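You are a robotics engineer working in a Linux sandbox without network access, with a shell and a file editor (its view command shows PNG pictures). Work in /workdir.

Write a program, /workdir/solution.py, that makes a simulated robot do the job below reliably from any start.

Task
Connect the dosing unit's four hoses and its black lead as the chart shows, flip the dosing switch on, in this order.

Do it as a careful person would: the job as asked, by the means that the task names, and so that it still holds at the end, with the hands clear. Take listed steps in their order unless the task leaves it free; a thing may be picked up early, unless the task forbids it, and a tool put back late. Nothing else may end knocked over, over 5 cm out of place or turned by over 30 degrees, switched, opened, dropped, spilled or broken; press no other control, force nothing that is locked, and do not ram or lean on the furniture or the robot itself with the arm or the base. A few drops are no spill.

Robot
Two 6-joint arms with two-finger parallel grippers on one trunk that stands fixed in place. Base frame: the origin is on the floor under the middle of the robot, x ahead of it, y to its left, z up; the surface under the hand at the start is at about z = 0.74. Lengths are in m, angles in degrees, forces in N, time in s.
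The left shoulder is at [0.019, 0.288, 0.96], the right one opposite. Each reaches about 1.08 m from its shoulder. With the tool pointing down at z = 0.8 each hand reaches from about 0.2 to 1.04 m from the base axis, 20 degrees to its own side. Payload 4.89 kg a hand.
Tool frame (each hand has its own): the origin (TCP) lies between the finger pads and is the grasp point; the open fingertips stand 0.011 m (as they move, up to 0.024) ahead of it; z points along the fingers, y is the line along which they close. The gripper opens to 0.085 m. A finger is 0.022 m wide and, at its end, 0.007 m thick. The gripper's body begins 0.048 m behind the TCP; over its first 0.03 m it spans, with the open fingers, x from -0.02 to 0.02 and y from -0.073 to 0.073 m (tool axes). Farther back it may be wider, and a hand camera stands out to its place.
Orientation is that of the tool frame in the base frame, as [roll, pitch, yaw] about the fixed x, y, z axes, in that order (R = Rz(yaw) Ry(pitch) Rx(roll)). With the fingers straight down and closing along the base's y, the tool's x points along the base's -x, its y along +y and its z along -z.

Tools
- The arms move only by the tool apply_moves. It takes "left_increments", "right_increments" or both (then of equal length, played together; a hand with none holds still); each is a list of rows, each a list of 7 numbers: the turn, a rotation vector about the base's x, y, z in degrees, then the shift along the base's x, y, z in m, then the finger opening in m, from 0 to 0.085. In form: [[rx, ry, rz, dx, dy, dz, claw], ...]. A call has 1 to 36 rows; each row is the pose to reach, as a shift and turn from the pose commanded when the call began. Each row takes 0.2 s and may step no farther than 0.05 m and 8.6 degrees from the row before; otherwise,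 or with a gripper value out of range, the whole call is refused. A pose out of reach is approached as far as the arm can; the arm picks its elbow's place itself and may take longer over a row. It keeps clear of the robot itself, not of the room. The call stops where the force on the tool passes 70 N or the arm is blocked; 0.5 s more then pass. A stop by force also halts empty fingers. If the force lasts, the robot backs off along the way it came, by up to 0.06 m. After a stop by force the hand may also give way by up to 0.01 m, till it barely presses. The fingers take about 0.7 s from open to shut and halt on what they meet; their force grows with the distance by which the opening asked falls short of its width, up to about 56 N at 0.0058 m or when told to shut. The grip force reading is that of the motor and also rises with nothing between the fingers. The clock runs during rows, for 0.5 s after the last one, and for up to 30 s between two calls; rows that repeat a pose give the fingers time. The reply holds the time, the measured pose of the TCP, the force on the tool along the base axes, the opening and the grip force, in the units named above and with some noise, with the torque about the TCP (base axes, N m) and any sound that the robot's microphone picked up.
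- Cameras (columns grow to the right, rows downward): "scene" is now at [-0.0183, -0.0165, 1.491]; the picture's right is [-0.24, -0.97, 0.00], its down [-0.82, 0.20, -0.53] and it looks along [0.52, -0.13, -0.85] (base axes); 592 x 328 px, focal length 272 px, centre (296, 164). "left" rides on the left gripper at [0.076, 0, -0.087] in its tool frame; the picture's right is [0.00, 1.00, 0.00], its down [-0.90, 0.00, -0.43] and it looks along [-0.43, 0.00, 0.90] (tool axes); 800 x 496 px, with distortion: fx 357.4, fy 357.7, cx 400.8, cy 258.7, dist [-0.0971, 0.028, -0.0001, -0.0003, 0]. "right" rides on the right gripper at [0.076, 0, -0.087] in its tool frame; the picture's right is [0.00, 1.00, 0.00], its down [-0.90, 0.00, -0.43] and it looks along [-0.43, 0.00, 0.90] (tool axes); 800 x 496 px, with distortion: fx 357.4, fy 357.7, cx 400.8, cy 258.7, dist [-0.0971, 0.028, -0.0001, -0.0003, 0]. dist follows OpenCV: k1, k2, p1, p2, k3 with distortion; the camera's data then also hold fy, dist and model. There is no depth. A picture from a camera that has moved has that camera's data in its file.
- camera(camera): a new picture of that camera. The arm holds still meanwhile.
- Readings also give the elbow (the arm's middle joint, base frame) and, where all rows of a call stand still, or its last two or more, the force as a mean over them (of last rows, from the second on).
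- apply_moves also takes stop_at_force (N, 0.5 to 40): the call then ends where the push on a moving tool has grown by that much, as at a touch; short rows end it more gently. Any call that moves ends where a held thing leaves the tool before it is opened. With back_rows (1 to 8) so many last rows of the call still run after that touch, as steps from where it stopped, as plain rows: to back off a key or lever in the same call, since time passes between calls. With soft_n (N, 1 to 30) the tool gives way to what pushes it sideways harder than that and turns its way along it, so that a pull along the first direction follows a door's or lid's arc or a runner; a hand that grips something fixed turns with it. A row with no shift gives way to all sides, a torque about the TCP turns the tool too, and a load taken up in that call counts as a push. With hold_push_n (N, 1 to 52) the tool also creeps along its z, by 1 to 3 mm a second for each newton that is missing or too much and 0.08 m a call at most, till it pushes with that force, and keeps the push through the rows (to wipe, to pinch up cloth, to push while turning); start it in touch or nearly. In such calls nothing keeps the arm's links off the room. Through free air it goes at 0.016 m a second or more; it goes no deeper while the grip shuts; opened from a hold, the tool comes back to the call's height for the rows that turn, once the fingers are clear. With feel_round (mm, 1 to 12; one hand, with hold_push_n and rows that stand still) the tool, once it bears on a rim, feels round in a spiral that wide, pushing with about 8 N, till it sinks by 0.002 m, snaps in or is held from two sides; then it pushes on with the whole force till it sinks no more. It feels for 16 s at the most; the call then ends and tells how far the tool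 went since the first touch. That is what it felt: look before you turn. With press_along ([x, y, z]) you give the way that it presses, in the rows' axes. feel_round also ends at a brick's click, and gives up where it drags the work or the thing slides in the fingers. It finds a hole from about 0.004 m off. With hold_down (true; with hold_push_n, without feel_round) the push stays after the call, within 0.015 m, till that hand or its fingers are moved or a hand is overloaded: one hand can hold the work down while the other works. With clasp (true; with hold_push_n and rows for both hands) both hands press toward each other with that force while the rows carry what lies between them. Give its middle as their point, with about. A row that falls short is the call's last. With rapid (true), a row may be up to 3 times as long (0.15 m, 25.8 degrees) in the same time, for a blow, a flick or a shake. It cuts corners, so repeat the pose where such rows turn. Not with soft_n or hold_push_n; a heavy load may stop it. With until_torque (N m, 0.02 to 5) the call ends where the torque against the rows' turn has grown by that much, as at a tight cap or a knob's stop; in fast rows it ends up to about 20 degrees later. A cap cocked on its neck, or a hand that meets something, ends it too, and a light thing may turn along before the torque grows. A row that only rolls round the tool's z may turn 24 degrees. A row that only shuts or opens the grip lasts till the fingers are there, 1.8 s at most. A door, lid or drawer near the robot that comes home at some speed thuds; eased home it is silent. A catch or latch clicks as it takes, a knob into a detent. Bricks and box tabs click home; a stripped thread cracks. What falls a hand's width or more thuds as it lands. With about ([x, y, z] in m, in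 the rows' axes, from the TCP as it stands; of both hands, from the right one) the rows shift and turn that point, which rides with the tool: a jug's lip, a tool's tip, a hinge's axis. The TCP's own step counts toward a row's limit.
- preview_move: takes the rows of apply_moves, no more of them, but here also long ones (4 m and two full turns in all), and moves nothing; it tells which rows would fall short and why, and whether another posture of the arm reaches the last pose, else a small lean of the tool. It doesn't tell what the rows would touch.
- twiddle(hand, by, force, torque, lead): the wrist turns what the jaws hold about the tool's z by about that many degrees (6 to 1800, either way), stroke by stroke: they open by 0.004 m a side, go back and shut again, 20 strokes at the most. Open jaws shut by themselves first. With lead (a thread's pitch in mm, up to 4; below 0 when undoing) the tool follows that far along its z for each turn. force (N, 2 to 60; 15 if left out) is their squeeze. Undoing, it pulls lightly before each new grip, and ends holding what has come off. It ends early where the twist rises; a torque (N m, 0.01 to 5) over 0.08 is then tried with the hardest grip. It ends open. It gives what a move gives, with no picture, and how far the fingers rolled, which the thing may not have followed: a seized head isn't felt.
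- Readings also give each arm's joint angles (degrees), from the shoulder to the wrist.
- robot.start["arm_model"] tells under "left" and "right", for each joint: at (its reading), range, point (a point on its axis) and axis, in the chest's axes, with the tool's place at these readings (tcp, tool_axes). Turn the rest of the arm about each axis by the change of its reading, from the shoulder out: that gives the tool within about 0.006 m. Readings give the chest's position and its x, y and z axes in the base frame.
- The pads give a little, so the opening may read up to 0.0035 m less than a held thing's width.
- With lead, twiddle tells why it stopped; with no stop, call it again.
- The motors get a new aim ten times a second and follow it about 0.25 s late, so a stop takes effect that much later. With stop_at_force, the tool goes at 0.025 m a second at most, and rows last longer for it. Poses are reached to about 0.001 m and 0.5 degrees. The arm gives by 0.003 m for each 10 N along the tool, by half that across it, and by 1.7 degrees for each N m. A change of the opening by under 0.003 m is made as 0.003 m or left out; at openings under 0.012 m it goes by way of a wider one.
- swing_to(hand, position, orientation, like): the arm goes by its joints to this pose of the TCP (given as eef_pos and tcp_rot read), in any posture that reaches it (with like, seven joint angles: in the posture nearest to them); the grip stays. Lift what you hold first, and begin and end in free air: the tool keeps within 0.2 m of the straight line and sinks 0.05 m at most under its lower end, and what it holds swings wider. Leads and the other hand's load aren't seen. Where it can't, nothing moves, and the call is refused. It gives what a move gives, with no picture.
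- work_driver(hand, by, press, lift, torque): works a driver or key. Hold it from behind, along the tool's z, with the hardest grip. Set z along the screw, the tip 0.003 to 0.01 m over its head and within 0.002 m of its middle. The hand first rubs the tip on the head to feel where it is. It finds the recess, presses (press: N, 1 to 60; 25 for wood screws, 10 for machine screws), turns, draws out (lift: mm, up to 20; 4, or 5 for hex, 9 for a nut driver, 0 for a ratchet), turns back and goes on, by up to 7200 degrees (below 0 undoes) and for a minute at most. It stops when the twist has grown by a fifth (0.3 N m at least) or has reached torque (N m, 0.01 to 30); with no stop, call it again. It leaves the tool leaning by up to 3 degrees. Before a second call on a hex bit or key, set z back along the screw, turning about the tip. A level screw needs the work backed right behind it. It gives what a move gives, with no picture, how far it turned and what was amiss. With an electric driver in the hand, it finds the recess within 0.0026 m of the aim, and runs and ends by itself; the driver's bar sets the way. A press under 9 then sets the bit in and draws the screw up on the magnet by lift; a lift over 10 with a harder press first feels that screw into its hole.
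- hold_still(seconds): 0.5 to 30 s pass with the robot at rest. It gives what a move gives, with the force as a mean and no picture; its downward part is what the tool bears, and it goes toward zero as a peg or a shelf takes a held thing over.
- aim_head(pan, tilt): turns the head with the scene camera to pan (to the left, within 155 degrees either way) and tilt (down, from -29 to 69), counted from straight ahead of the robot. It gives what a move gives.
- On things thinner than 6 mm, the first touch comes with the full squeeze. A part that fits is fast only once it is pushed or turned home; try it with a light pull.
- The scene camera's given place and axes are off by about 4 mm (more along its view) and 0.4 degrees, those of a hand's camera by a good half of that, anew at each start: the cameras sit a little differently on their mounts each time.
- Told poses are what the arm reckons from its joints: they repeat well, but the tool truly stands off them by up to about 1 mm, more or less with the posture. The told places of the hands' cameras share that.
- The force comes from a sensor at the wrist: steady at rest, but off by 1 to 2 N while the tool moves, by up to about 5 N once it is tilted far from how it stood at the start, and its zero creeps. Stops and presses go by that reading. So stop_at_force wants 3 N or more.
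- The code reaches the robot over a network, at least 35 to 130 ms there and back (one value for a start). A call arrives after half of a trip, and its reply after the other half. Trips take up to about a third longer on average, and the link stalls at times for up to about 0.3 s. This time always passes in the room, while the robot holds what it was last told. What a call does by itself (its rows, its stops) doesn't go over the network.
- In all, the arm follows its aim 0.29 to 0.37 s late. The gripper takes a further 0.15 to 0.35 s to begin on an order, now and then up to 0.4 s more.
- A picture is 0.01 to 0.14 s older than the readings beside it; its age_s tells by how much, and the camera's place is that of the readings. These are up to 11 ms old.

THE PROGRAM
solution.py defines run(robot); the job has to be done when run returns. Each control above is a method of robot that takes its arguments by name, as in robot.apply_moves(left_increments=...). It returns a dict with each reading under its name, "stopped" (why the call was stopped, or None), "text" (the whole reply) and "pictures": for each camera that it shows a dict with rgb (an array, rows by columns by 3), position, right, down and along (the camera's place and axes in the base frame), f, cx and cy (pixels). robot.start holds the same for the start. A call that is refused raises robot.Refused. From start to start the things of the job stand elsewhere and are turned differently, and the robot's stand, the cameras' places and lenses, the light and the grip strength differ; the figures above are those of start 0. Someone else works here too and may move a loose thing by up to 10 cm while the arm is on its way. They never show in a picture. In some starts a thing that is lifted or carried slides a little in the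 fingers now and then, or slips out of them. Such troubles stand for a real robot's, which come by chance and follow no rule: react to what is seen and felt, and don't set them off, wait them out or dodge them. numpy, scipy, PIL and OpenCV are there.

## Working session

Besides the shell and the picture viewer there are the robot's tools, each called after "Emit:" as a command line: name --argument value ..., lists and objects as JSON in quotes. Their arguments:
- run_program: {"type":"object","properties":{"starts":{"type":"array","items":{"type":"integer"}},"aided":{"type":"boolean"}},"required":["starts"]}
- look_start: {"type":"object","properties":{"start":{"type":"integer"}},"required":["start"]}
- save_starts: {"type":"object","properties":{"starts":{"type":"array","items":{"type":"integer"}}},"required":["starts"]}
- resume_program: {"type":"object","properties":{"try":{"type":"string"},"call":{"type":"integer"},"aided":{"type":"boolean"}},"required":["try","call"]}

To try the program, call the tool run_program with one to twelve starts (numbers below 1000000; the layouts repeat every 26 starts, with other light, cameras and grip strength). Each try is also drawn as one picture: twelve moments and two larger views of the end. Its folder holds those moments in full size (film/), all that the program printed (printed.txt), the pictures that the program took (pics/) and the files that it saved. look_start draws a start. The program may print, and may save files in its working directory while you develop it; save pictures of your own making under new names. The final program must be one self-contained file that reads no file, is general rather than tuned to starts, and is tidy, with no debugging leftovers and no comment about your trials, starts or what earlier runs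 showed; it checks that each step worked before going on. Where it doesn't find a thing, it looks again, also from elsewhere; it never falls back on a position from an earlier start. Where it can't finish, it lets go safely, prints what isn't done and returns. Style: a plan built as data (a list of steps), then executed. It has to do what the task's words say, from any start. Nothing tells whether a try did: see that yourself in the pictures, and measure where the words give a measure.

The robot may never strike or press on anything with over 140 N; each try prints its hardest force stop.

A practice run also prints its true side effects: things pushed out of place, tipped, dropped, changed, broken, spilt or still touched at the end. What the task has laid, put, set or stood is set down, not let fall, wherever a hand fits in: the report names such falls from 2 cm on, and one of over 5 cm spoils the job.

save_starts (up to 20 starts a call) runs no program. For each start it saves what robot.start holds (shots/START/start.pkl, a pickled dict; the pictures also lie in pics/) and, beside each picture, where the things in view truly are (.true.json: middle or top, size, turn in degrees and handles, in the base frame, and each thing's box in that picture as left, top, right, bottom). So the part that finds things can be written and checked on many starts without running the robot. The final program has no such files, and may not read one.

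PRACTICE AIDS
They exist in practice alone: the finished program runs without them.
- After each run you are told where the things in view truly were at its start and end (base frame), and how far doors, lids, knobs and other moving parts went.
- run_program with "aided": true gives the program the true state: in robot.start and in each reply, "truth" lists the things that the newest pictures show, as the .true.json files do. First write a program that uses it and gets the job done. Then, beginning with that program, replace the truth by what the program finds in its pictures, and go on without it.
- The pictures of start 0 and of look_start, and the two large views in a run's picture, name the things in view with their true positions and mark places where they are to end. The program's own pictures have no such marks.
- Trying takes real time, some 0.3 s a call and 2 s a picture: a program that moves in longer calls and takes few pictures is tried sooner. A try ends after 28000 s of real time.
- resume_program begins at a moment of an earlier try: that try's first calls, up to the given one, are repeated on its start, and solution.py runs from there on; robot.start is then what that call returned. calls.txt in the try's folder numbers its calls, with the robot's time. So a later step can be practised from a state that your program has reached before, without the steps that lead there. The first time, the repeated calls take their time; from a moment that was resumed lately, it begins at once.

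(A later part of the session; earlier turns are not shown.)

View /workdir/runs/027_start54/film.png

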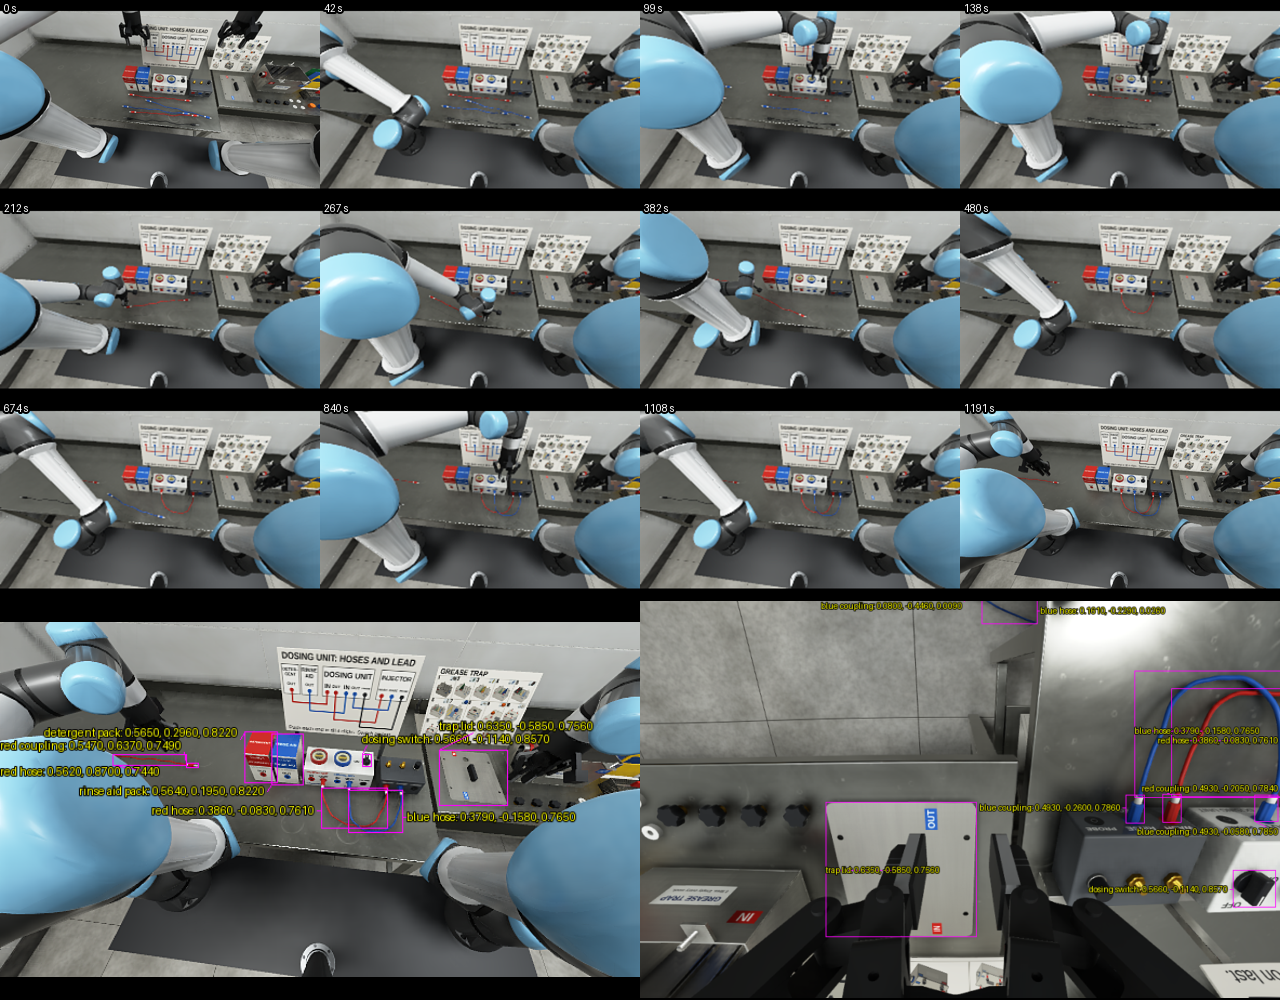

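```bash
cd /workdir && ls && wc -l src/*.py && cat src/a_head.py src/c_motion.py
```

```text
__pycache__
build.sh
exp1.py
exp2.py
exp3.py
exp4.py
exp5.py
exp6.py
exp_base.py
full.py
geo.py
held.py
lib.py
mont.py
pic.py
pics
runs
shots
show.sh
solution.py
src
src_025
src_026
src_old
start0
t1.py
t10.py
t11.py
t12.py
t13.py
t14.py
t15.py
t16.py
t2.py
t3.py
t4.py
t5.py
t6.py
t7.py
t8.py
t9.py
v
   83 src/a_head.py
  469 src/b_vision.py
  186 src/c_motion.py
  536 src/d_job.py
  119 src/e_plan.py
   57 src/z_dev.py
 1450 total
"""Connect a dosing unit's four hoses and its probe lead as its chart shows, then switch it on."""
from dataclasses import dataclass

import cv2
import numpy as np
from scipy.spatial.transform import Rotation

X, Y, Z = np.eye(3)

# The bench and the things on it (m).
TABLE = 0.74
TABLE_DEPTH = 0.285            # free top between the fronts of the boxes and the near edge
BODY_RADIUS = 0.0085           # of a coupling or plug, which is held by its body
TUBE_RADIUS = {'red': 0.0035, 'blue': 0.0035, 'black': 0.0025}
COLLAR_END = 0.0235            # from the middle of the body back to where the tube begins
BODY_END = 0.0135              # from the middle of the body to either of its ends
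TIP = {'red': 0.0275, 'blue': 0.0275, 'black': 0.0435}
CLEAR_END = {'red': 0.45, 'blue': 0.45, 'black': 0.55}     # the least clarity that counts as seen
HOSE_LENGTH = 0.42
HOSE_COUNT = {'red': 2, 'blue': 2, 'black': 1}
LYING = TABLE + BODY_RADIUS
SOCKET_HEIGHT = TABLE + 0.0445
DISC_RADIUS = 0.013

# Each socket's colour and its distance to the left of the dosing switch.
SOCKETS = {
    'detergent pack OUT': ('red', 0.408),
    'rinse aid pack OUT': ('blue', 0.307),
    'detergent IN': ('red', 0.208),
    'detergent OUT': ('red', 0.160),
    'rinse aid IN': ('blue', 0.103),
    'rinse aid OUT': ('blue', 0.055),
    'unit PROBE': ('black', 0.0),
    'injector WASH': ('red', -0.091),
    'injector RINSE': ('blue', -0.146),
    'injector PROBE': ('black', -0.201),
}
PACKS = ('detergent pack OUT', 'rinse aid pack OUT')
PACK_WIDTH = 0.096
FIXED_SPAN = (-0.24, 0.25)     # of the injector and the dosing unit, to the left of the switch
SWITCH_BACK = 0.061            # from the unit's front to the switch's pivot
SWITCH_BASE, SWITCH_TOP = TABLE + 0.11, TABLE + 0.128
SWITCH_ON = 90.0               # the yaw that its stripe points at when it is on

# The hands.
HANDS = ('left', 'right')
SIDE = {'left': 1, 'right': -1}
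WIDE_OPEN = 0.085
AJAR = 0.03
FINGER_TIP = np.array([0.0, 0.0, 0.0235])     # of nearly shut fingers, in tool axes
FINGER_WIDTH = 0.022
TILT = 23.0                    # lean away from the nose that keeps the gripper off the tall packs
NOSE = np.array([-np.cos(np.radians(TILT)), 0.0, np.sin(np.radians(TILT))])     # in tool axes
SEAT = np.array([-0.0057, 0.0, 0.0230])       # the middle of a held body, in tool axes
TRAVEL_HEIGHT = TABLE + 0.21
NEAREST_WRIST, FARTHEST_WRIST = 0.287, 0.89
NEAREST_TO_TRUNK = 0.24


class Trouble(Exception):
    """A step has not worked out; the job looks again and tries anew."""


class Impasse(Exception):
    """A step has failed in a way that trying anew cannot mend."""


def unit(vector):
    return vector / np.linalg.norm(vector, axis=-1, keepdims=True)


def heading(yaw):
    """The level unit vectors that point at these angles (degrees) from the base's x."""
    angle = np.radians(yaw)
    return np.stack([np.cos(angle), np.sin(angle), np.zeros_like(angle)], axis=-1)


def yaw_of(vector):
    return np.degrees(np.arctan2(vector[1], vector[0]))


def at_height(point, z):
    return np.array([point[0], point[1], z])


# ---------------------------------------------------------------- the arms

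@dataclass(eq=False)
class Pose:
    """A tool pose. The fingers point down, tilted toward the yaw, and close across it."""
    position: np.ndarray
    yaw: float = 0.0
    tilt: float = 0.0
    roll: float = 0.0

    @property
    def turn(self):
        return (Rotation.from_euler('ZYX', [self.yaw, -self.tilt, self.roll], degrees=True)
                * Rotation.from_euler('y', 180, degrees=True))

    @property
    def angles(self):
        return np.array([self.yaw, self.tilt, self.roll])

    def to_base(self, points):
        return self.position + points @ self.turn.as_matrix().T

    def to_tool(self, points):
        return (points - self.position) @ self.turn.as_matrix()

    def shifted(self, shift):
        return Pose(self.position + shift, *self.angles)

    def raised_to(self, z):
        return Pose(at_height(self.position, z), *self.angles)

    def toward(self, other, part):
        return Pose(self.position + part * (other.position - self.position),
                    *(self.angles + part * (other.angles - self.angles)))


def holding(point, yaw, tilt=TILT, roll=0.0, seat=SEAT):
    """The tool pose, turned so, that has its seat (a place in tool axes) at this point."""
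    pose = Pose(np.zeros(3), yaw, tilt, roll)
    return pose.shifted(point - pose.to_base(seat))


def touching(point, yaw, tilt):
    """The tool pose at which the fingertips stand just clear of the table at this point."""
    height = TABLE + 0.001 + FINGER_WIDTH / 2 * np.sin(np.radians(abs(tilt)))
    return holding(at_height(point, height), yaw, tilt, seat=FINGER_TIP)


REST = {hand: Pose(np.array([0.40, SIDE[hand] * 0.50, TABLE + 0.29])) for hand in HANDS}


class Arms:
    """Both arms, moved by absolute poses, with their latest readings."""

    def __init__(self, robot):
        self.robot = robot
        self.state = robot.start
        self.opening = {hand: min(self.width(hand), WIDE_OPEN) for hand in HANDS}
        self.camera_shift = {hand: np.zeros(3) for hand in HANDS}
        self.base = {hand: np.array(robot.start['arm_model'][hand]['point'][0]) for hand in HANDS}
        self.heard = []

    def pose(self, hand):
        turn = (Rotation.from_euler('xyz', self.state[hand + '_tcp_rot'], degrees=True)
                * Rotation.from_euler('y', 180, degrees=True))
        yaw, pitch, roll = turn.as_euler('ZYX', degrees=True)
        return Pose(np.array(self.state[hand + '_eef_pos'], float), yaw, -pitch, roll)

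    def width(self, hand):
        return self.state[hand + '_grip_width']

    def force(self, hand):
        return np.array(self.state.get(hand + '_mean force', self.state[hand + '_force']), float)

    def wrist(self, hand, pose):
        """Where the wrist stands at this pose, seen from above and from the arm's base."""
        return (pose.to_base(-0.242 * Z) - self.base[hand])[:2]

    def skirt(self, hand, pose):
        """The pose, moved ahead as far as is needed to keep the wrist off the arm's own base."""
        ahead, aside = self.wrist(hand, pose)
        if abs(aside) >= NEAREST_WRIST:
            return pose
        return pose.shifted(max(np.sqrt(NEAREST_WRIST ** 2 - aside ** 2) - ahead, 0) * X)

    def reaches(self, hand, pose):
        return (NEAREST_WRIST < np.linalg.norm(self.wrist(hand, pose)) < FARTHEST_WRIST
                and pose.position[0] > NEAREST_TO_TRUNK)

    def holds(self, hand):
        return self.opening[hand] == 0 and self.width(hand) > 0.0015

    def look(self, hand):
        picture = self.robot.camera(camera=hand)['pictures'][hand]
        return View(picture, self.pose(hand).turn.apply(self.camera_shift[hand]))

    def play(self, rows, **options):
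        """One call of apply_moves; rows holds each moving hand's turns and shifts."""
        increments = {hand + '_increments': [[*map(float, row), self.opening[hand]] for row in steps]
                      for hand, steps in rows.items()}
        try:
            self.state = self.robot.apply_moves(**increments, **options)
        except self.robot.Refused as refusal:
            raise Trouble(f'a move was refused: {refusal}') from refusal
        self.heard += [line for line in self.state['text'].splitlines() if line.startswith('heard:')]
        return not self.state['stopped']

    def rows_to(self, hand, poses):
        start = self.pose(hand)
        back = start.turn.inv()
        return [[*(pose.turn * back).as_rotvec(degrees=True), *(pose.position - start.position)]
                for pose in poses]

    def follow(self, paths, pace=0.04, **options):
        """Move each hand through its poses, leg by leg together. Tells whether nothing stopped it."""
        def split(starts, goals):
            count = int(max(max(np.linalg.norm(goals[hand].position - start.position) / pace,
                                np.linalg.norm(goals[hand].angles - start.angles) / 7)
                            for hand, start in starts.items())) + 1
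            return [{hand: start.toward(goals[hand], (k + 1) / count) for hand, start in starts.items()}
                    for k in range(count)]

        stops = [{hand: self.pose(hand) for hand in paths}]
        for leg in range(max(map(len, paths.values()))):
            for stop in split(stops[-1], {hand: path[min(leg, len(path) - 1)] for hand, path in paths.items()}):
                stops += split(stops[-1], {hand: self.skirt(hand, pose) for hand, pose in stop.items()})
        tracks = {hand: [stop[hand] for stop in stops] for hand in paths}
        tracks = {hand: track[1:] + track[-1:] for hand, track in tracks.items()}
        while any(tracks.values()):
            count = min(next((k for k, pose in enumerate(track[:36])
                              if np.linalg.norm(pose.angles - self.pose(hand).angles) > 120), 36)
                        for hand, track in tracks.items())
            if not self.play({hand: self.rows_to(hand, track[:count]) for hand, track in tracks.items()},
                             **options):
                return False
            tracks = {hand: track[count:] for hand, track in tracks.items()}
        return True

    def move(self, paths, pace=0.04):
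        """Like follow, through what should be free air: not to arrive is a trouble."""
        free = self.follow(paths, pace)
        for hand, path in paths.items():
            miss = self.pose(hand).position - self.skirt(hand, path[-1]).position
            if not free or np.linalg.norm(miss) > 0.008:
                raise Trouble(f'the {hand} hand did not get where it was sent')

    def travel(self, goals):
        """Take empty hands to their goals, over everything that stands on the table."""
        paths = {}
        for hand, goal in goals.items():
            start = self.pose(hand)
            paths[hand] = [start.raised_to(max(start.position[2], TRAVEL_HEIGHT)),
                           goal.raised_to(max(goal.position[2], TRAVEL_HEIGHT)), goal]
        self.move(paths)

    def grip(self, hands, opening):
        self.opening.update(dict.fromkeys(hands, opening))
        self.play({hand: [[0] * 6] for hand in hands})

    def lower(self, goals):
        """Bring open fingers down round what they are to take, gently for the last bit."""
        self.move({hand: [goal.shifted(0.022 * Z)] for hand, goal in goals.items()}, 0.02)
        self.follow({hand: [goal] for hand, goal in goals.items()}, 0.005, stop_at_force=6)
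        for hand, goal in goals.items():
            log('down', hand, self.pose(hand).position - goal.position)
            if np.linalg.norm(self.pose(hand).position - goal.position) > 0.003:
                raise Trouble(f'something is in the way of the {hand} fingers')

    def close(self, hands, width):
        self.grip(hands, 0.0)
        for hand in hands:
            if not -0.0036 < self.width(hand) - width < 0.002:
                self.grip(hands, AJAR)
                raise Trouble(f'the {hand} fingers have not got what they were to take')

    def set_down(self, heights):
        """Lower these hands to their heights, or until what they hold meets something, and let go."""
        self.follow({hand: [self.pose(hand).raised_to(z)] for hand, z in heights.items()}, 0.005, stop_at_force=6)
        self.grip(heights, AJAR)

    def withdraw(self, hands):
        """Open these hands and draw them back along their fingers."""
        self.grip(hands, AJAR)
        self.follow({hand: [self.pose(hand).shifted(self.pose(hand).turn.apply(-0.06 * Z))] for hand in hands}, 0.02)
```

```bash
cd /workdir && cat src/d_job.py
```

```text
# ---------------------------------------------------------------- the bench

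class Bench:
    """Where the boxes stand and where the loose hoses lie, as last seen."""

    LOOK_HEIGHT = TABLE + 0.29

    def __init__(self, arms):
        self.arms = arms
        self.row = None
        self.mouths = {}
        self.loose = dict(HOSE_COUNT)
        self.table, self.hoses = None, []
        self.surveys = 0

    def spot(self, left, out, z=LYING):
        """The point so far to the left of the switch and so far out from the boxes' fronts."""
        return at_height(self.row + left * Y - out * X, z)

    def front(self, points):
        """The x of the box front that stands ahead of each point; far away where there is none."""
        left = points[..., 1] - self.row[1]
        front = np.where((left > FIXED_SPAN[0]) & (left < FIXED_SPAN[1]), self.row[0], 9.0)
        for mouth in (self.mouths[name] for name in PACKS):
            front = np.where(abs(points[..., 1] - mouth[1]) < PACK_WIDTH / 2 + 0.008,
                             np.minimum(front, mouth[0]), front)
        return front

    @property
    def lanes(self):
        """The x of the five lanes, left of the boxes, in which hoses are parked."""
        return max(self.row[0] - 0.235, 0.33) + 0.06 * np.arange(5)

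    @property
    def corner(self):
        """The y at which the hand has passed the last box."""
        return max(self.mouths[name][1] for name in PACKS) + PACK_WIDTH / 2 + 0.08

    def innermost(self):
        """The x up to which the hand can pass along the boxes."""
        return min(mouth[0] for mouth in self.mouths.values()) - 0.085

    def bay(self, z):
        """The place before the boxes, clear of the connected hoses, for a hose's right end."""
        places = np.array([self.spot(left, out, z) for left in np.arange(0.10, 0.165, 0.01)
                           for out in (0.215, 0.225, 0.235)])
        strays = self.table.strays(self.hoses)
        gaps = np.linalg.norm(places[:, None, :2] - strays[:, :2], axis=-1).min(axis=1, initial=0.04)
        usual = self.spot(0.13 + 0.025 * np.sin(1.7 * self.surveys), 0.215, z)
        return places[np.argmax(gaps - 0.15 * np.linalg.norm(places - usual, axis=1))]

    def gate(self, y, z):
        """The point at this y and z where the left hand has room between the boxes and its own arm."""
        return np.array([min(self.innermost(), 0.44), y, z])

    def on_table(self, points):
        return ((points[..., 0] < self.front(points) - 0.008) & (points[..., 1] > self.row[1] - 0.285)
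                & (points[..., 0] > self.row[0] - TABLE_DEPTH - 0.015))

    def has_room(self, hand, pose):
        """Whether the hand can stand at this pose without touching a box."""
        corners = pose.to_base(np.array([[x, y, -0.05] for x in (-0.025, 0.025) for y in (-0.07, 0.07)]))
        return self.arms.reaches(hand, pose) and (corners[:, 0] < self.front(corners) - 0.005).all()

    def find_row(self):
        """Find the row of boxes by its sockets; the fingers show how the cameras sit."""
        arms = self.arms
        arms.grip(HANDS, WIDE_OPEN)
        sightings = {hand: [(arms.look(hand), arms.pose(hand))] for hand in HANDS}
        for ahead, aside in ((0.40, -0.05), (0.45, 0.15), (0.45, -0.25)):
            arms.travel({hand: Pose(np.array([ahead, aside + SIDE[hand] * 0.17, self.LOOK_HEIGHT]), 0, 22)
                         for hand in HANDS})
            views = {hand: arms.look(hand) for hand in HANDS}
            for hand, view in views.items():
                shift = camera_shift(sightings[hand] + [(view, arms.pose(hand))])
                view.eye += arms.pose(hand).turn.apply(shift - arms.camera_shift[hand])
                arms.camera_shift[hand] = shift
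            row = find_row(list(views.values()))
            if row is not None:
                break
            arms.camera_shift = {hand: np.zeros(3) for hand in HANDS}
        else:
            raise Trouble('the dosing unit is not to be seen')
        self.row = np.median([
            fit_socket(views['left' if left > 0 else 'right'], colour, row + left * Y, 0.01)[0] - left * Y
            for name, (colour, left) in SOCKETS.items() if name not in PACKS], axis=0)
        self.mouths = {name: self.row + left * Y for name, (_, left) in SOCKETS.items()}
        log('row', self.row, arms.camera_shift)
        self.find_packs(PACKS)

    def find_packs(self, names):
        """Look where these sockets of the packs are, since the packs stand loose."""
        missing = set(names)
        for left, out in ((0.36, 0.12), (0.42, 0.17), (0.30, 0.17)):
            self.arms.travel({'left': Pose(self.spot(left, out, self.LOOK_HEIGHT), 0, 22), 'right': REST['right']})
            view = self.arms.look('left')
            for name in sorted(missing):
                mouth, clarity = fit_socket(view, SOCKETS[name][0], self.spot(0.40, 0.01, SOCKET_HEIGHT), 0.13)
                log('pack', name, mouth - self.mouths[name], clarity)
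                if clarity > 0.4:
                    self.mouths[name] = mouth
                    missing.remove(name)
            if not missing:
                return
        raise Trouble(f'{missing.pop()} is not to be seen')

    def survey(self):
        """Look the whole table over for the loose hoses, and from other places too if one is missing."""
        views = []
        for ahead, lift in ((0.0, 0.0), (0.07, 0.02), (-0.03, 0.04)):
            self.surveys += 1
            shift = np.array([ahead, 0.05 * np.sin(2.4 * self.surveys), self.LOOK_HEIGHT + lift])
            places = [self.spot(0.03, 0.074, 0), self.spot(0.48, 0.06, 0), np.array([self.lanes[3], 0.88, 0.02])]
            if self.arms.pose('left').position[1] > places[1][1]:
                places.reverse()
            for place in places:
                self.arms.travel({'right': REST['right'], 'left': Pose(place + shift, 0, -12)})
                views.append(self.arms.look('left'))
            self.table = TableMap(views, self.row, self.on_table)
            self.hoses = self.table.hoses(self.loose, self.is_plugged)
            draw(self.table, self.hoses)
            if sum(all(hose.ends.values()) for hose in self.hoses) == sum(self.loose.values()):
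                break

    def is_plugged(self, end):
        return self.front(end.centre) - end.centre[0] < 0.035 and abs(yaw_of(end.axis)) < 35

    def is_covered(self, hose):
        return any(self.table.lies_under(hose, other) for other in self.hoses)

    def obstacles(self, hose):
        """Discs (x, y, radius) on all else that lies on the table."""
        return np.concatenate([self.table.strays(self.hoses)]
                              + [other.outline for other in self.hoses if other is not hose])


# ---------------------------------------------------------------- sorting the hoses

@dataclass(eq=False)
class Pinch:
    """A way to take a hose for dragging it: by an end's body, or by the tube so far behind that."""
    hose: Hose
    point: np.ndarray
    axis: np.ndarray
    behind: float
    tilt: float = 0.0
    cost: float = 0.0

    @property
    def radius(self):
        return TUBE_RADIUS[self.hose.colour] if self.behind else BODY_RADIUS

    @property
    def pose(self):
        return touching(self.point, (yaw_of(self.axis) + 20) % 180 - 20, self.tilt)


class Sorter:
    """The left hand's work: it drags the hoses apart to the left and fetches them back singly."""

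    PARK_FROM = 0.55                           # y
    SLACK = 0.004                              # between a finger and what it is to take
    RAKE_COST, COVER_COST = 0.6, 1.0

    def __init__(self, arms, bench):
        self.arms, self.bench = arms, bench
        self.tried = []

    def in_the_way(self):
        return [hose for hose in self.bench.hoses if hose.path[:, 1].min() < self.PARK_FROM]

    def stale(self, point):
        """The cost of trying again where the fingers have been before."""
        return 0.25 * sum(np.linalg.norm((point - other)[:2]) < 0.012 for other in self.tried)

    def pinches(self, hose, side):
        """The ways to take a hose at or near its end on that side, each with its cost."""
        end, path = hose.ends[side], hose.path[::-SIDE[side]]
        places = [(end.centre, end.axis, 0.0)] if end else []
        places += [(path[k], unit(path[k - 2] - path[k + 2]), COLLAR_END + k * np.linalg.norm(path[1] - path[0]))
                   for k in range(3, min(44, len(path) - 2), 2)]
        obstacles = self.bench.obstacles(hose)
        for point, axis, behind in places:
            ways = [Pinch(hose, point, axis, behind, tilt) for tilt in (0, 12, -12, TILT, -TILT)[:3 if behind else 5]]
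            pinch = next((way for way in ways if self.bench.has_room('left', way.pose)), None)
            if pinch:
                offsets = obstacles[:, :2] - point[:2]
                gaps = np.hypot(np.maximum(abs(offsets @ axis[:2]) - FINGER_WIDTH / 2, 0),
                                np.maximum(abs(offsets @ np.cross(Z, axis)[:2]) - pinch.radius, 0))
                squeeze = max(self.SLACK + 0.012 - np.min(gaps - obstacles[:, 2], initial=1), 0)
                pinch.cost = 2.5 * behind + 3000 * squeeze ** 2 + self.stale(point)
                yield pinch

    def take(self, pinch):
        """Take the hose. Gives the seat: the place of the pinched point in tool axes."""
        arms, colour = self.arms, pinch.hose.colour
        self.tried.append(pinch.point)
        arms.opening['left'] = AJAR
        arms.travel({'left': pinch.pose.shifted(0.06 * Z)})
        view = arms.look('left')
        log('pinch', colour, 'behind %.3f tilt %d cost %.2f' % (pinch.behind, pinch.tilt, pinch.cost), pinch.point)
        if pinch.behind:
            pinch.point, pinch.axis, clarity = fit_tube(view, colour, pinch.point, pinch.axis)
            log('tube', pinch.point, clarity)
            if clarity < 0.3:
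                raise Trouble(f'a {colour} hose is no longer where it lay')
        else:
            end = find_end(view, End(colour, pinch.point, pinch.axis))
            pinch.point, pinch.axis = end.centre, end.axis
        arms.opening['left'] = 2 * (pinch.radius + self.SLACK)
        arms.lower({'left': pinch.pose})
        arms.close(['left'], 2 * pinch.radius)
        return arms.pose('left').to_tool(pinch.point)

    def drag(self, pinch, route, yaw):
        """Take a hose, draw it along the route until its leading end is at the last place, and lay it down."""
        arms = self.arms
        seat = self.take(pinch)
        way = np.sign(route[-1][1] - pinch.point[1])
        last = route[-1] - way * pinch.behind * Y
        start = arms.pose('left')
        path = [start.shifted(0.03 * Z)]
        for point in route[:-1] + [last]:
            if way * pinch.point[1] + 0.02 < way * point[1] <= way * last[1]:
                lean = np.clip(260 * (0.365 - point[0]), 0, 28) * (0.15 < point[1] < 0.8)
                path.append(holding(point, 90, 0, lean, seat))
        goal = holding(at_height(last, pinch.point[2] + 0.0005), yaw, max(start.tilt, 0), 0, seat)
        try:
            arms.move({'left': path + [goal.shifted(0.012 * Z)]}, 0.03)
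        finally:
            arms.set_down({'left': goal.position[2]})
        self.tried.clear()

    def rake(self, hose):
        """Draw a hose that lies too near the boxes out with the shut fingertips."""
        arms, bench = self.arms, self.bench
        discs = np.concatenate([hose.outline, bench.obstacles(hose)])
        places = []
        for k, point in enumerate(hose.path[::-1][:40]):
            front = min(bench.front(point + np.outer([-0.07, -0.03, 0.03, 0.07], Y)))
            gap = front - np.max((discs[:, 0] + discs[:, 2])[abs(discs[:, 1] - point[1]) < 0.012])
            tip = at_height([min(front - 0.0125, front - gap + 0.02), point[1]], TABLE)
            places.append((30 * min(gap, 0.028) - 0.006 * abs(k - 2) - self.stale(tip), tip))
        tip = max(places, key=lambda place: place[0])[1]
        self.tried.append(tip)
        log('rake', hose.colour, tip, max(p[0] for p in places))
        arms.opening['left'] = 0.0
        start = touching(tip, 0, 28)
        arms.travel({'left': start.shifted(0.03 * Z)})
        arms.follow({'left': [start]}, 0.005, stop_at_force=5)
        reached = (arms.pose('left').position - start.position)[2] * Z
        log('raked down', reached)
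        arms.move({'left': [touching(tip - out * X, 0, tilt).shifted(reached * (out < 0.02) + 0.001 * Z)
                            for out, tilt in ((0.012, 28), (0.03, 25), (0.07, 12), (0.115, 0))]}, 0.015)

    def lane(self, hose):
        """The x of a free lane for this hose, so that the hoses keep their order and do not cross."""
        waiting = sorted(self.in_the_way(), key=lambda other: other.path[:, 0].mean())
        free = list(self.bench.lanes)
        for parked in self.bench.hoses:
            if parked not in waiting:
                free.remove(min(free, key=lambda x: abs(x - parked.path[:, 0].mean())))
        return free[waiting.index(hose) + min(len(free) - len(waiting), 1)]

    def park_one(self):
        """Drag the hose that is easiest to get at out of the way, or rake one free."""
        bench = self.bench
        options = []
        for hose in self.in_the_way():
            cover = self.COVER_COST * bench.is_covered(hose)
            options += [(cover + pinch.cost, hose, pinch) for pinch in self.pinches(hose, 'left')]
            if bench.front(hose.path[-8]) - hose.path[-8][0] < 0.11:
                options.append((cover + self.RAKE_COST - hose.path[-1][1] / 10, hose, None))
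            log('option', hose.colour, hose.path[-1], 'cover', cover, sorted(round(o[0], 2) for o in options if o[1] is hose)[:4])
        if not options:
            raise Trouble('a hose lies where the hand cannot take it')
        _, hose, pinch = min(options, key=lambda option: option[0])
        if pinch is None:
            return self.rake(hose)
        lane, height = self.lane(hose), LYING + 0.03
        gate = np.clip(pinch.point[0], bench.row[0] - 0.235, bench.innermost())
        corner = bench.corner
        route = [(gate, y) for y in (pinch.point[1] + 0.06, corner) if y <= corner]
        base = self.arms.base['left']
        farthest = min(base[1] + np.sqrt(0.85 ** 2 - (lane - base[0]) ** 2), 1.14)
        route += [(lane, y) for y in (max(corner + 0.13, 0.56), 0.78, farthest)]
        self.drag(pinch, [at_height(point, height) for point in route], 90)

    def fetch(self, colour):
        """Draw a parked hose of this colour back to where both hands can take it."""
        bench = self.bench
        height = LYING + 0.06
        corner, bay = bench.gate(bench.corner, height), bench.bay(height - 0.03)
        options = [(self.COVER_COST * bench.is_covered(hose) + pinch.cost + 0.2 * abs(pinch.point[0] - corner[0]), pinch)
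                   for hose in bench.hoses if hose.colour == colour for pinch in self.pinches(hose, 'right')]
        if not options:
            raise Trouble(f'no {colour} hose is to be seen within reach')
        pinch = min(options, key=lambda option: option[0])[1]
        self.drag(pinch, [at_height([pinch.point[0], self.PARK_FROM], height - 0.02), corner,
                          bench.gate(bay[1] + 0.015, height), bay], 85)

    def ready(self, colour):
        """The one hose that is not parked, if it has this colour and both hands can take it."""
        waiting = self.in_the_way()
        if len(waiting) == 1 and waiting[0].colour == colour and all(
                end and abs(yaw_of(end.axis) - SIDE[hand] * 80) < 35 and self.stale(end.centre) < 0.4
                and self.bench.has_room(hand, holding(end.centre, yaw_of(end.axis)))
                for hand, end in waiting[0].ends.items()):
            return waiting[0]
        return None

    def lay_out(self, colour):
        """Bring it about that a hose of this colour lies ready and alone before the boxes."""
        for _ in range(16):
            self.bench.survey()
            hose = self.ready(colour)
            if hose:
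                self.tried += [end.centre for end in hose.ends.values()]
                return hose
            if self.in_the_way():
                self.park_one()
            else:
                self.fetch(colour)
        raise Trouble('the hoses do not come apart')


# ---------------------------------------------------------------- plugging in

class Fitter:
    """The work of both hands: they take a hose by its ends and push these into two sockets."""

    CARRY_HEIGHT = SOCKET_HEIGHT + 0.08
    STAND_OFF = 0.006
    RISES = (0.0, 0.0035, -0.0035, 0.007, -0.007)
    ENTRY_PUSH, GRIP_PUSH, SHOULDER_PUSH = 20.0, 35.0, 56.0
    STIFFNESS = np.array([2700.0, 6700.0, 4000.0])      # of the arm behind a held end (N/m)
    PLAY = 0.002                                        # how far up or down the hand gives way
    ASKEW = 6.0                                         # an end turned more than this is taken anew

    def __init__(self, arms, bench):
        self.arms, self.bench = arms, bench
        self.colour = None
        self.retakes = 0
        self.zero, self.level, self.twist = {}, {}, {}

    def take(self, hose):
        arms = self.arms
        self.colour = hose.colour
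        arms.opening.update(dict.fromkeys(HANDS, AJAR))
        arms.travel({'left': holding(at_height(hose.ends['left'].centre, TRAVEL_HEIGHT), 45)})
        arms.travel({hand: holding(end.centre + 0.06 * Z, yaw_of(end.axis)) for hand, end in hose.ends.items()})
        ends = {hand: find_end(arms.look(hand), end) for hand, end in hose.ends.items()}
        arms.lower({hand: holding(end.centre, yaw_of(end.axis)) for hand, end in ends.items()})
        arms.close(HANDS, 2 * BODY_RADIUS)

    def bend(self, start, goal):
        """Both hands' paths while the hose is bent from straight to a U and its middle is carried."""
        paths = {hand: [] for hand in HANDS}
        for part in (0.33, 0.67, 1.0):
            half = 0.225 * np.sinc(part / 2)
            middle = at_height(start + part * (goal - start), self.CARRY_HEIGHT)
            for hand in HANDS:
                paths[hand].append(holding(middle + SIDE[hand] * half * Y, SIDE[hand] * 90 * (1 - part)))
        return paths

    def carry(self, sockets):
        """Bring the held ends before their sockets; look where these are and how the ends sit."""
        arms, bench = self.arms, self.bench
        bodies = {hand: arms.pose(hand).to_base(SEAT) for hand in HANDS}
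        goal = np.mean([bench.mouths[name] for name in sockets.values()], axis=0)
        goal[0] = min(bench.mouths[name][0] for name in sockets.values()) - TIP[self.colour] - 0.022
        bend = self.bend(np.mean(list(bodies.values()), axis=0), goal)
        arms.move({hand: [holding(at_height(bodies[hand] - 0.012 * SIDE[hand] * Y, self.CARRY_HEIGHT),
                                  arms.pose(hand).yaw)] + bend[hand] for hand in HANDS}, 0.03)
        mouths = {}
        for hand, name in sockets.items():
            view, pose = arms.look(hand), arms.pose(hand)
            mouths[hand], clarity = fit_socket(view, self.colour, bench.mouths[name], 0.014)
            log('socket', hand, name, mouths[hand] - bench.mouths[name], clarity)
            log('held', hand, held_pitch(view, self.colour, pose))
            if clarity < 0.25:
                raise Trouble(f'{name} is not to be seen')
            if abs(held_pitch(view, self.colour, pose)) > self.ASKEW + 1.5 * self.retakes:
                self.retakes += 1
                raise Trouble(f'an end has turned in the {hand} fingers')
        arms.move({hand: [self.before(mouth).shifted(np.array([-0.012, 0, 0.02])),
                          self.before(mouth).shifted(-0.004 * X)] for hand, mouth in mouths.items()}, 0.015)
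        return mouths

    def before(self, mouth):
        return holding(mouth - (TIP[self.colour] + self.STAND_OFF) * X, 0)

    def load(self, hand):
        return self.arms.force(hand) - self.zero[hand]

    def body(self, hand):
        return self.arms.pose(hand).to_base(SEAT)

    def nudge(self, hand, ahead):
        """One small step: so far ahead, giving way sideways, with the end kept straight but twisted."""
        pose = self.arms.pose(hand)
        straight = Rotation.from_euler('x', -SIDE[hand] * self.twist[hand], degrees=True) * holding(X, 0).turn
        turn = 0.75 * (straight * pose.turn.inv()).as_rotvec()
        turn = Rotation.from_rotvec(turn * min(1, np.radians(8) / (np.linalg.norm(turn) + 1e-9)))
        lever = -pose.turn.apply(SEAT + TIP[self.colour] * NOSE)
        shift = ahead * X + [0, 0.6, 0.6] * self.load(hand) / self.STIFFNESS
        high = self.body(hand)[2] + shift[2] - self.level[hand]
        shift[2] -= 0.7 * (high - np.clip(high, -self.PLAY, self.PLAY))
        self.arms.play({hand: [[*turn.as_rotvec(degrees=True), *(shift + turn.apply(lever) - lever)]]})

    def push(self, hand, limit, twists):
        """Push ahead up to this force, twisting once it gets hard, until the end snaps in.

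        Gives how far the end has gone since it first touched.
        """
        arms = self.arms
        twists, touch = list(twists), None
        trace = []
        for _ in range(80):
            push, place = -self.load(hand)[0], self.body(hand)[0]
            trace.append('%.1f:%.0f' % (1000 * (place + TIP[self.colour] - self.bench.row[0]), push) + ('(%d)' % self.twist[hand] if self.twist[hand] else ''))
            if touch is None and push > 2.5:
                touch = place
            if self.snapped() or not arms.holds(hand) or push > limit - 4 and not twists:
                break
            if twists and push > 0.55 * limit:
                self.twist[hand] = twists.pop(0)
            self.nudge(hand, min(0.003, (limit - push) / self.STIFFNESS[0]))
        log('push', hand, self.colour, ' '.join(trace), arms.heard, 'z %.1f' % (1000 * (self.body(hand)[2] - SOCKET_HEIGHT)))
        return place - (place if touch is None else touch)

    def snapped(self):
        return any('snap' in sound or 'click' in sound for sound in self.arms.heard)

    def ease(self, hand):
        """Take the push off, leaving the end where it is."""
        for _ in range(4):
            if self.load(hand)[0] < -3:
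                self.nudge(hand, self.load(hand)[0] / 3500)

    def enter(self, hand, mouth):
        """Get the nose into the socket, trying higher and lower if it meets the rim.

        A pack that stands forward slides back to its rail first.
        """
        arms = self.arms
        arms.heard.clear()
        for rise in self.RISES:
            arms.move({hand: [self.before(mouth + rise * Z)]}, 0.01)
            arms.play({hand: [[0] * 6] * 2})
            self.zero[hand], self.level[hand], self.twist[hand] = arms.force(hand), mouth[2] + rise, 0
            slide = max(self.bench.row[0] - mouth[0] - 0.001, 0)
            depth = self.push(hand, self.ENTRY_PUSH, (-4, -8, -4, 0)) - slide
            if not arms.holds(hand):
                raise Trouble(f'the {hand} hand has lost its end of the hose')
            if self.snapped() or depth > 0.0025:
                return
            self.ease(hand)
            arms.move({hand: [arms.pose(hand).shifted(-0.006 * X)]}, 0.01)
            mouth = mouth + slide * X
        raise Trouble(f'the {hand} end does not find its socket')

    def press_home(self, hand):
        """Push an entered end until it snaps; if the grip is too weak for that, by its shoulder."""
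        arms = self.arms
        collar = at_height(self.body(hand) - 0.023 * X, self.level[hand] - 0.002)
        self.level[hand] = np.mean([self.level[hand], self.body(hand)[2]])
        to_and_fro = [7, 14, 21, 28, 21, 14, 7, 0]
        self.push(hand, self.GRIP_PUSH, to_and_fro)
        for _ in range(3):
            self.ease(hand)
            if self.snapped() or not arms.holds(hand):
                return
            arms.grip([hand], AJAR)
            arms.move({hand: [holding(collar, 0)]}, 0.01)
            arms.grip([hand], 0.0)
            log('regrip', arms.width(hand))
            self.level[hand], self.twist[hand] = collar[2], 0
            self.push(hand, self.SHOULDER_PUSH, 2 * to_and_fro)

    def plug_in(self, hand, name, mouth):
        fault(self, hand, name)
        self.enter(hand, mouth)
        if not self.snapped():
            self.press_home(hand)
        self.ease(hand)
        if self.snapped():
            return
        if name in PACKS and self.arms.holds(hand):
            self.arms.withdraw(HANDS)
            raise Impasse(f'the end in {name} sticks halfway, and a pull would drag the pack along')
        raise Trouble(f'the end for {name} does not click home')

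    def draw_out(self):
        """Draw both hands straight back. Tells whether the right one has brought its end along."""
        arms = self.arms
        width = arms.width('right')
        free = arms.follow({hand: [arms.pose(hand).shifted(-0.04 * X)] for hand in HANDS}, 0.004)
        return free and arms.width('right') > max(width - 0.002, 0.007)

    def lay_back(self):
        """Lay what the hands still hold down straight before the boxes."""
        arms, bench = self.arms, self.bench
        empty = [hand for hand in HANDS if not arms.holds(hand)]
        if empty:
            arms.withdraw(empty)
            arms.travel({hand: REST[hand] for hand in empty})
        hands = [hand for hand in HANDS if hand not in empty]
        if hands:
            height = LYING + 0.06
            bay = bench.bay(height)
            goals = {'left': holding(bench.gate(bay[1] + 0.43, height), 80),
                     'right': holding(bay - 0.28 * bool(empty) * Y, -95)}
            arms.follow({hand: [arms.pose(hand).raised_to(goals[hand].position[2] + 0.02), goals[hand]]
                         for hand in hands}, 0.02)
            arms.set_down(dict.fromkeys(hands, holding(LYING * Z, 0).position[2]))

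    def connect(self, hose, sockets):
        """The right hand keeps hold of its end until the left one is home too, so that it can be undone."""
        self.take(hose)
        plugged = False
        try:
            mouths = self.carry(sockets)
            self.plug_in('right', sockets['right'], mouths['right'])
            plugged = True
            self.plug_in('left', sockets['left'], mouths['left'])
        except Trouble as trouble:
            if not self.draw_out() and plugged:
                raise Impasse(f'{trouble}, and the other end does not come out again') from trouble
            self.lay_back()
            raise
        self.arms.withdraw(HANDS)
        self.bench.loose[hose.colour] -= 1
        self.retakes = 0
```

```bash
cd /workdir && cat src/e_plan.py src/z_dev.py; cat build.sh full.py show.sh
```

```text
# ---------------------------------------------------------------- the job

class Job:
    """What the steps of the plan do. Each checks its own result and raises Trouble if it is amiss."""

    def __init__(self, robot):
        self.arms = Arms(robot)
        self.bench = Bench(self.arms)
        self.sorter = Sorter(self.arms, self.bench)
        self.fitter = Fitter(self.arms, self.bench)

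    def find_unit(self):
        self.bench.find_row()

    def connect(self, right, left):
        hose = self.sorter.lay_out(SOCKETS[right][0])
        if left in PACKS:
            self.bench.find_packs([left])
        self.fitter.connect(hose, {'right': right, 'left': left})
        self.sorter.tried.clear()
        log('CONNECTED', right)

    def check_ends(self):
        """See from above that an end sticks out of every socket."""
        arms, bench = self.arms, self.bench
        bench.mouths.update({name: bench.mouths[name] * [0, 1, 1] + bench.row * X for name in PACKS})
        unseen = set(SOCKETS)
        for aside, out in ((0.0, -0.05), (0.06, -0.03), (-0.06, 0.0)):
            arms.travel({hand: Pose(bench.spot(left + aside, out, TRAVEL_HEIGHT + 0.02))
                         for hand, left in (('left', 0.27), ('right', -0.08))})
            for view in [arms.look(hand) for hand in HANDS]:
                log('plugged', [round(float(plugged_clarity(view, SOCKETS[name][0], bench.mouths[name])), 2) for name in SOCKETS])
                unseen -= {name for name in unseen
                           if plugged_clarity(view, SOCKETS[name][0], bench.mouths[name]) > 0.45}
            if not unseen:
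                return
        raise Impasse('no end shows in ' + ', '.join(sorted(unseen)))

    def look_at_switch(self, yaw):
        """The switch's pivot and the yaw of its stripe, as seen with the hand turned to this yaw."""
        for height in (0.075, 0.11, 0.05):
            above = self.bench.spot(0, -SWITCH_BACK, SWITCH_TOP + height)
            self.arms.opening['right'] = AJAR
            self.arms.travel({'left': REST['left'], 'right': Pose(above, yaw)})
            pivot, stripe, clarity = fit_switch(self.arms.look('right'), above)
            log('switch', pivot - above, stripe, clarity)
            if clarity > 0.5:
                return pivot, stripe
        raise Trouble('the switch is not to be seen')

    def switch_on(self):
        """Turn the bar with loose fingers, which leave it free to find its detent."""
        arms = self.arms
        pivot, stripe = self.look_at_switch(0)
        grasp = holding(pivot + 0.006 * Z, stripe, 0, seat=FINGER_TIP)
        arms.lower({'right': grasp})
        arms.grip(['right'], 0.016)
        arms.heard.clear()
        for beyond in (-3, 3, 7, 11):
            arms.follow({'right': [Pose(grasp.position, SWITCH_ON + beyond)]}, until_torque=0.8)
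            if arms.heard and beyond > 0:
                break
        arms.withdraw(['right'])
        if self.look_at_switch(SWITCH_ON)[1] < SWITCH_ON - 7:
            raise Trouble('the switch does not point at ON')

    def clear_hands(self):
        self.arms.travel(REST)

    def stand_down(self):
        """Lay down what the hands still hold, and take them clear if they can go."""
        arms = self.arms
        try:
            for hand in filter(arms.holds, HANDS):
                arms.set_down({hand: holding(LYING * Z, 0).position[2]})
            self.clear_hands()
        except Trouble as trouble:
            print(f'The hands stay where they are, since {trouble}.')


PLAN = [
    ('find the dosing unit', Job.find_unit, ()),
    ('detergent OUT to injector WASH', Job.connect, ('injector WASH', 'detergent OUT')),
    ('rinse aid OUT to injector RINSE', Job.connect, ('injector RINSE', 'rinse aid OUT')),
    ('rinse aid pack to rinse aid IN', Job.connect, ('rinse aid IN', 'rinse aid pack OUT')),
    ('detergent pack to detergent IN', Job.connect, ('detergent IN', 'detergent pack OUT')),
    ('probe lead from the unit to the injector', Job.connect, ('injector PROBE', 'unit PROBE')),
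    ('see that all ends sit in their sockets', Job.check_ends, ()),
    ('turn the dosing switch on', Job.switch_on, ()),
    ('take the hands clear', Job.clear_hands, ()),
]
ATTEMPTS = 8


def carry_out(job, action, arguments):
    """Do one step of the plan, anew after each trouble."""
    for _ in range(ATTEMPTS):
        try:
            return action(job, *arguments)
        except Trouble as trouble:
            log('TROUBLE', trouble, job.arms.state['text'][-300:].replace('\n', ' | '))
            reason = trouble
    raise Impasse(reason)


def run(robot):
    robot = Spy(robot)
    job = Job(robot)
    for number, (_, action, arguments) in enumerate(PLAN[SKIP:]):
        try:
            carry_out(job, action, arguments)
        except Impasse as impasse:
            job.stand_down()
            print(f'Stopped, since {impasse}. Not done:', '; '.join(step[0] for step in PLAN[number:]))
            return
    print('The hoses and the lead are connected and the dosing switch is on.')
    log('DONE', robot.n, job.arms.state['clock'], round(_time.time() - robot.t0), round(_time.process_time()))


import time as _time
np.set_printoptions(precision=4, suppress=True, linewidth=250)
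_LOG = []
def log(*a):
    with open('log.txt', 'a') as f:
        f.write(' '.join(str(x) for x in a) + '\n')
_N = [0]
def draw(table, hoses):
    im = np.zeros(table.grid.shape[:2] + (3,), np.uint8)
    for k, v in enumerate(table.views):
        part = cv2.remap(v.rgb, v.project(table.grid).astype(np.float32), None, cv2.INTER_LINEAR)
        im[(table.source == k) & v.sees(table.grid)] = part[(table.source == k) & v.sees(table.grid)]
    im = np.ascontiguousarray(im[:, :, ::-1])
    px = lambda P: np.int32((np.atleast_2d(P) - table.origin)[:, 1::-1] / table.STEP)
    for k, h in enumerate(hoses):
        col = [(0, 255, 0), (255, 0, 255), (0, 255, 255), (255, 255, 0), (0, 140, 255)][k % 5]
        cv2.polylines(im, [px(h.path)], False, col, 1)
        for e in filter(None,h.ends.values()):
            a, b = px(np.array([e.centre, e.centre + 0.035 * e.axis]))
            cv2.arrowedLine(im, tuple(map(int, a)), tuple(map(int, b)), col, 1)
            cv2.putText(im, '%.2f' % e.clarity, (int(a[0]) - 10, int(a[1]) - 9), 0, 0.35, col, 1)
    _N[0] += 1
    cv2.imwrite('map%02d.png' % _N[0], im)
    log('map', _N[0], [(h.colour, [(np.round(e.centre[:2], 3).tolist(), round(yaw_of(e.axis))) for e in filter(None,h.ends.values())]) for h in hoses])
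_init = View.__init__
def _vinit(self, picture, shift=0.0):
    _init(self, picture, shift); self.rgb = np.asarray(picture['rgb'])
View.__init__ = _vinit
class Spy:
    def __init__(s, robot):
        s.robot = robot; s.start = robot.start; s.Refused = robot.Refused; s.n = 0; s.t0 = _time.time()
    def __getattr__(s, name):
        def call(**kw):
            s.n += 1
            if name == 'camera' and _time.time() - s.t0 > CAP:
                raise Impasse('dev cap')
            r = getattr(s.robot, name)(**kw)
            if name == 'camera':
                log('#%d camera %s' % (s.n, kw['camera'])); return r
            hands = [h for h in HANDS if h + '_increments' in kw] or HANDS
            extra = [l for l in r['text'].split('\n') if l.startswith(('heard', 'stop'))]
            log('#%d t%.1f rt%.0f' % (s.n, r['clock'], _time.time() - s.t0), *['%s %s %s F%s w%s' % (h[0], r[h + '_eef_pos'], r[h + '_tcp_rot'], r[h + '_force'], r[h + '_grip_width']) for h in hands], *[e[:110] for e in extra])
            return r
        return call
_F = set()
def fault(fitter, hand, name):
    if not FAULTS: return
    k = sum(fitter.bench.loose.values())
    seed = int(abs(fitter.arms.robot.start['left_eef_pos'][0]) * 1e4) + int(fitter.arms.robot.start['pictures']['left']['f'] * 100)
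    mode = (seed + k) % 4      # 0: left drops, 1: left fails holding, 2: right drops, 3: none
    if k in _F or mode == 3 or hand != ('right' if mode == 2 else 'left'): return
    _F.add(k)
    log('FAULT', mode, hand, name)
    if mode == 1: raise Trouble('injected')
    fitter.arms.grip([hand], AJAR); fitter.arms.grip([hand], 0.0)
#!/bin/bash
cd /workdir; cat src/[a-y]_*.py src/z_dev.py $1 > solution.py; python3 -m py_compile solution.py && wc -l solution.py
SKIP=0
CAP=4200
FAULTS=True
#!/bin/bash
# show.sh RUN FROM TO : log lines between two call numbers, shortened
awk -v a=$2 -v b=$3 '/^#/{n=substr($1,2)+0} n>=a && n<=b' runs/$1/log.txt | grep -vE '^(option|down)|camera' | sed -E 's/ rt[0-9]+//; s/(right|left)_joint.*//; s/\| .*//; s/; the commanded.*//; s/stops so far: //; s/\(the readings.*//; s/, /,/g' | cut -c1-${4:-230}
```

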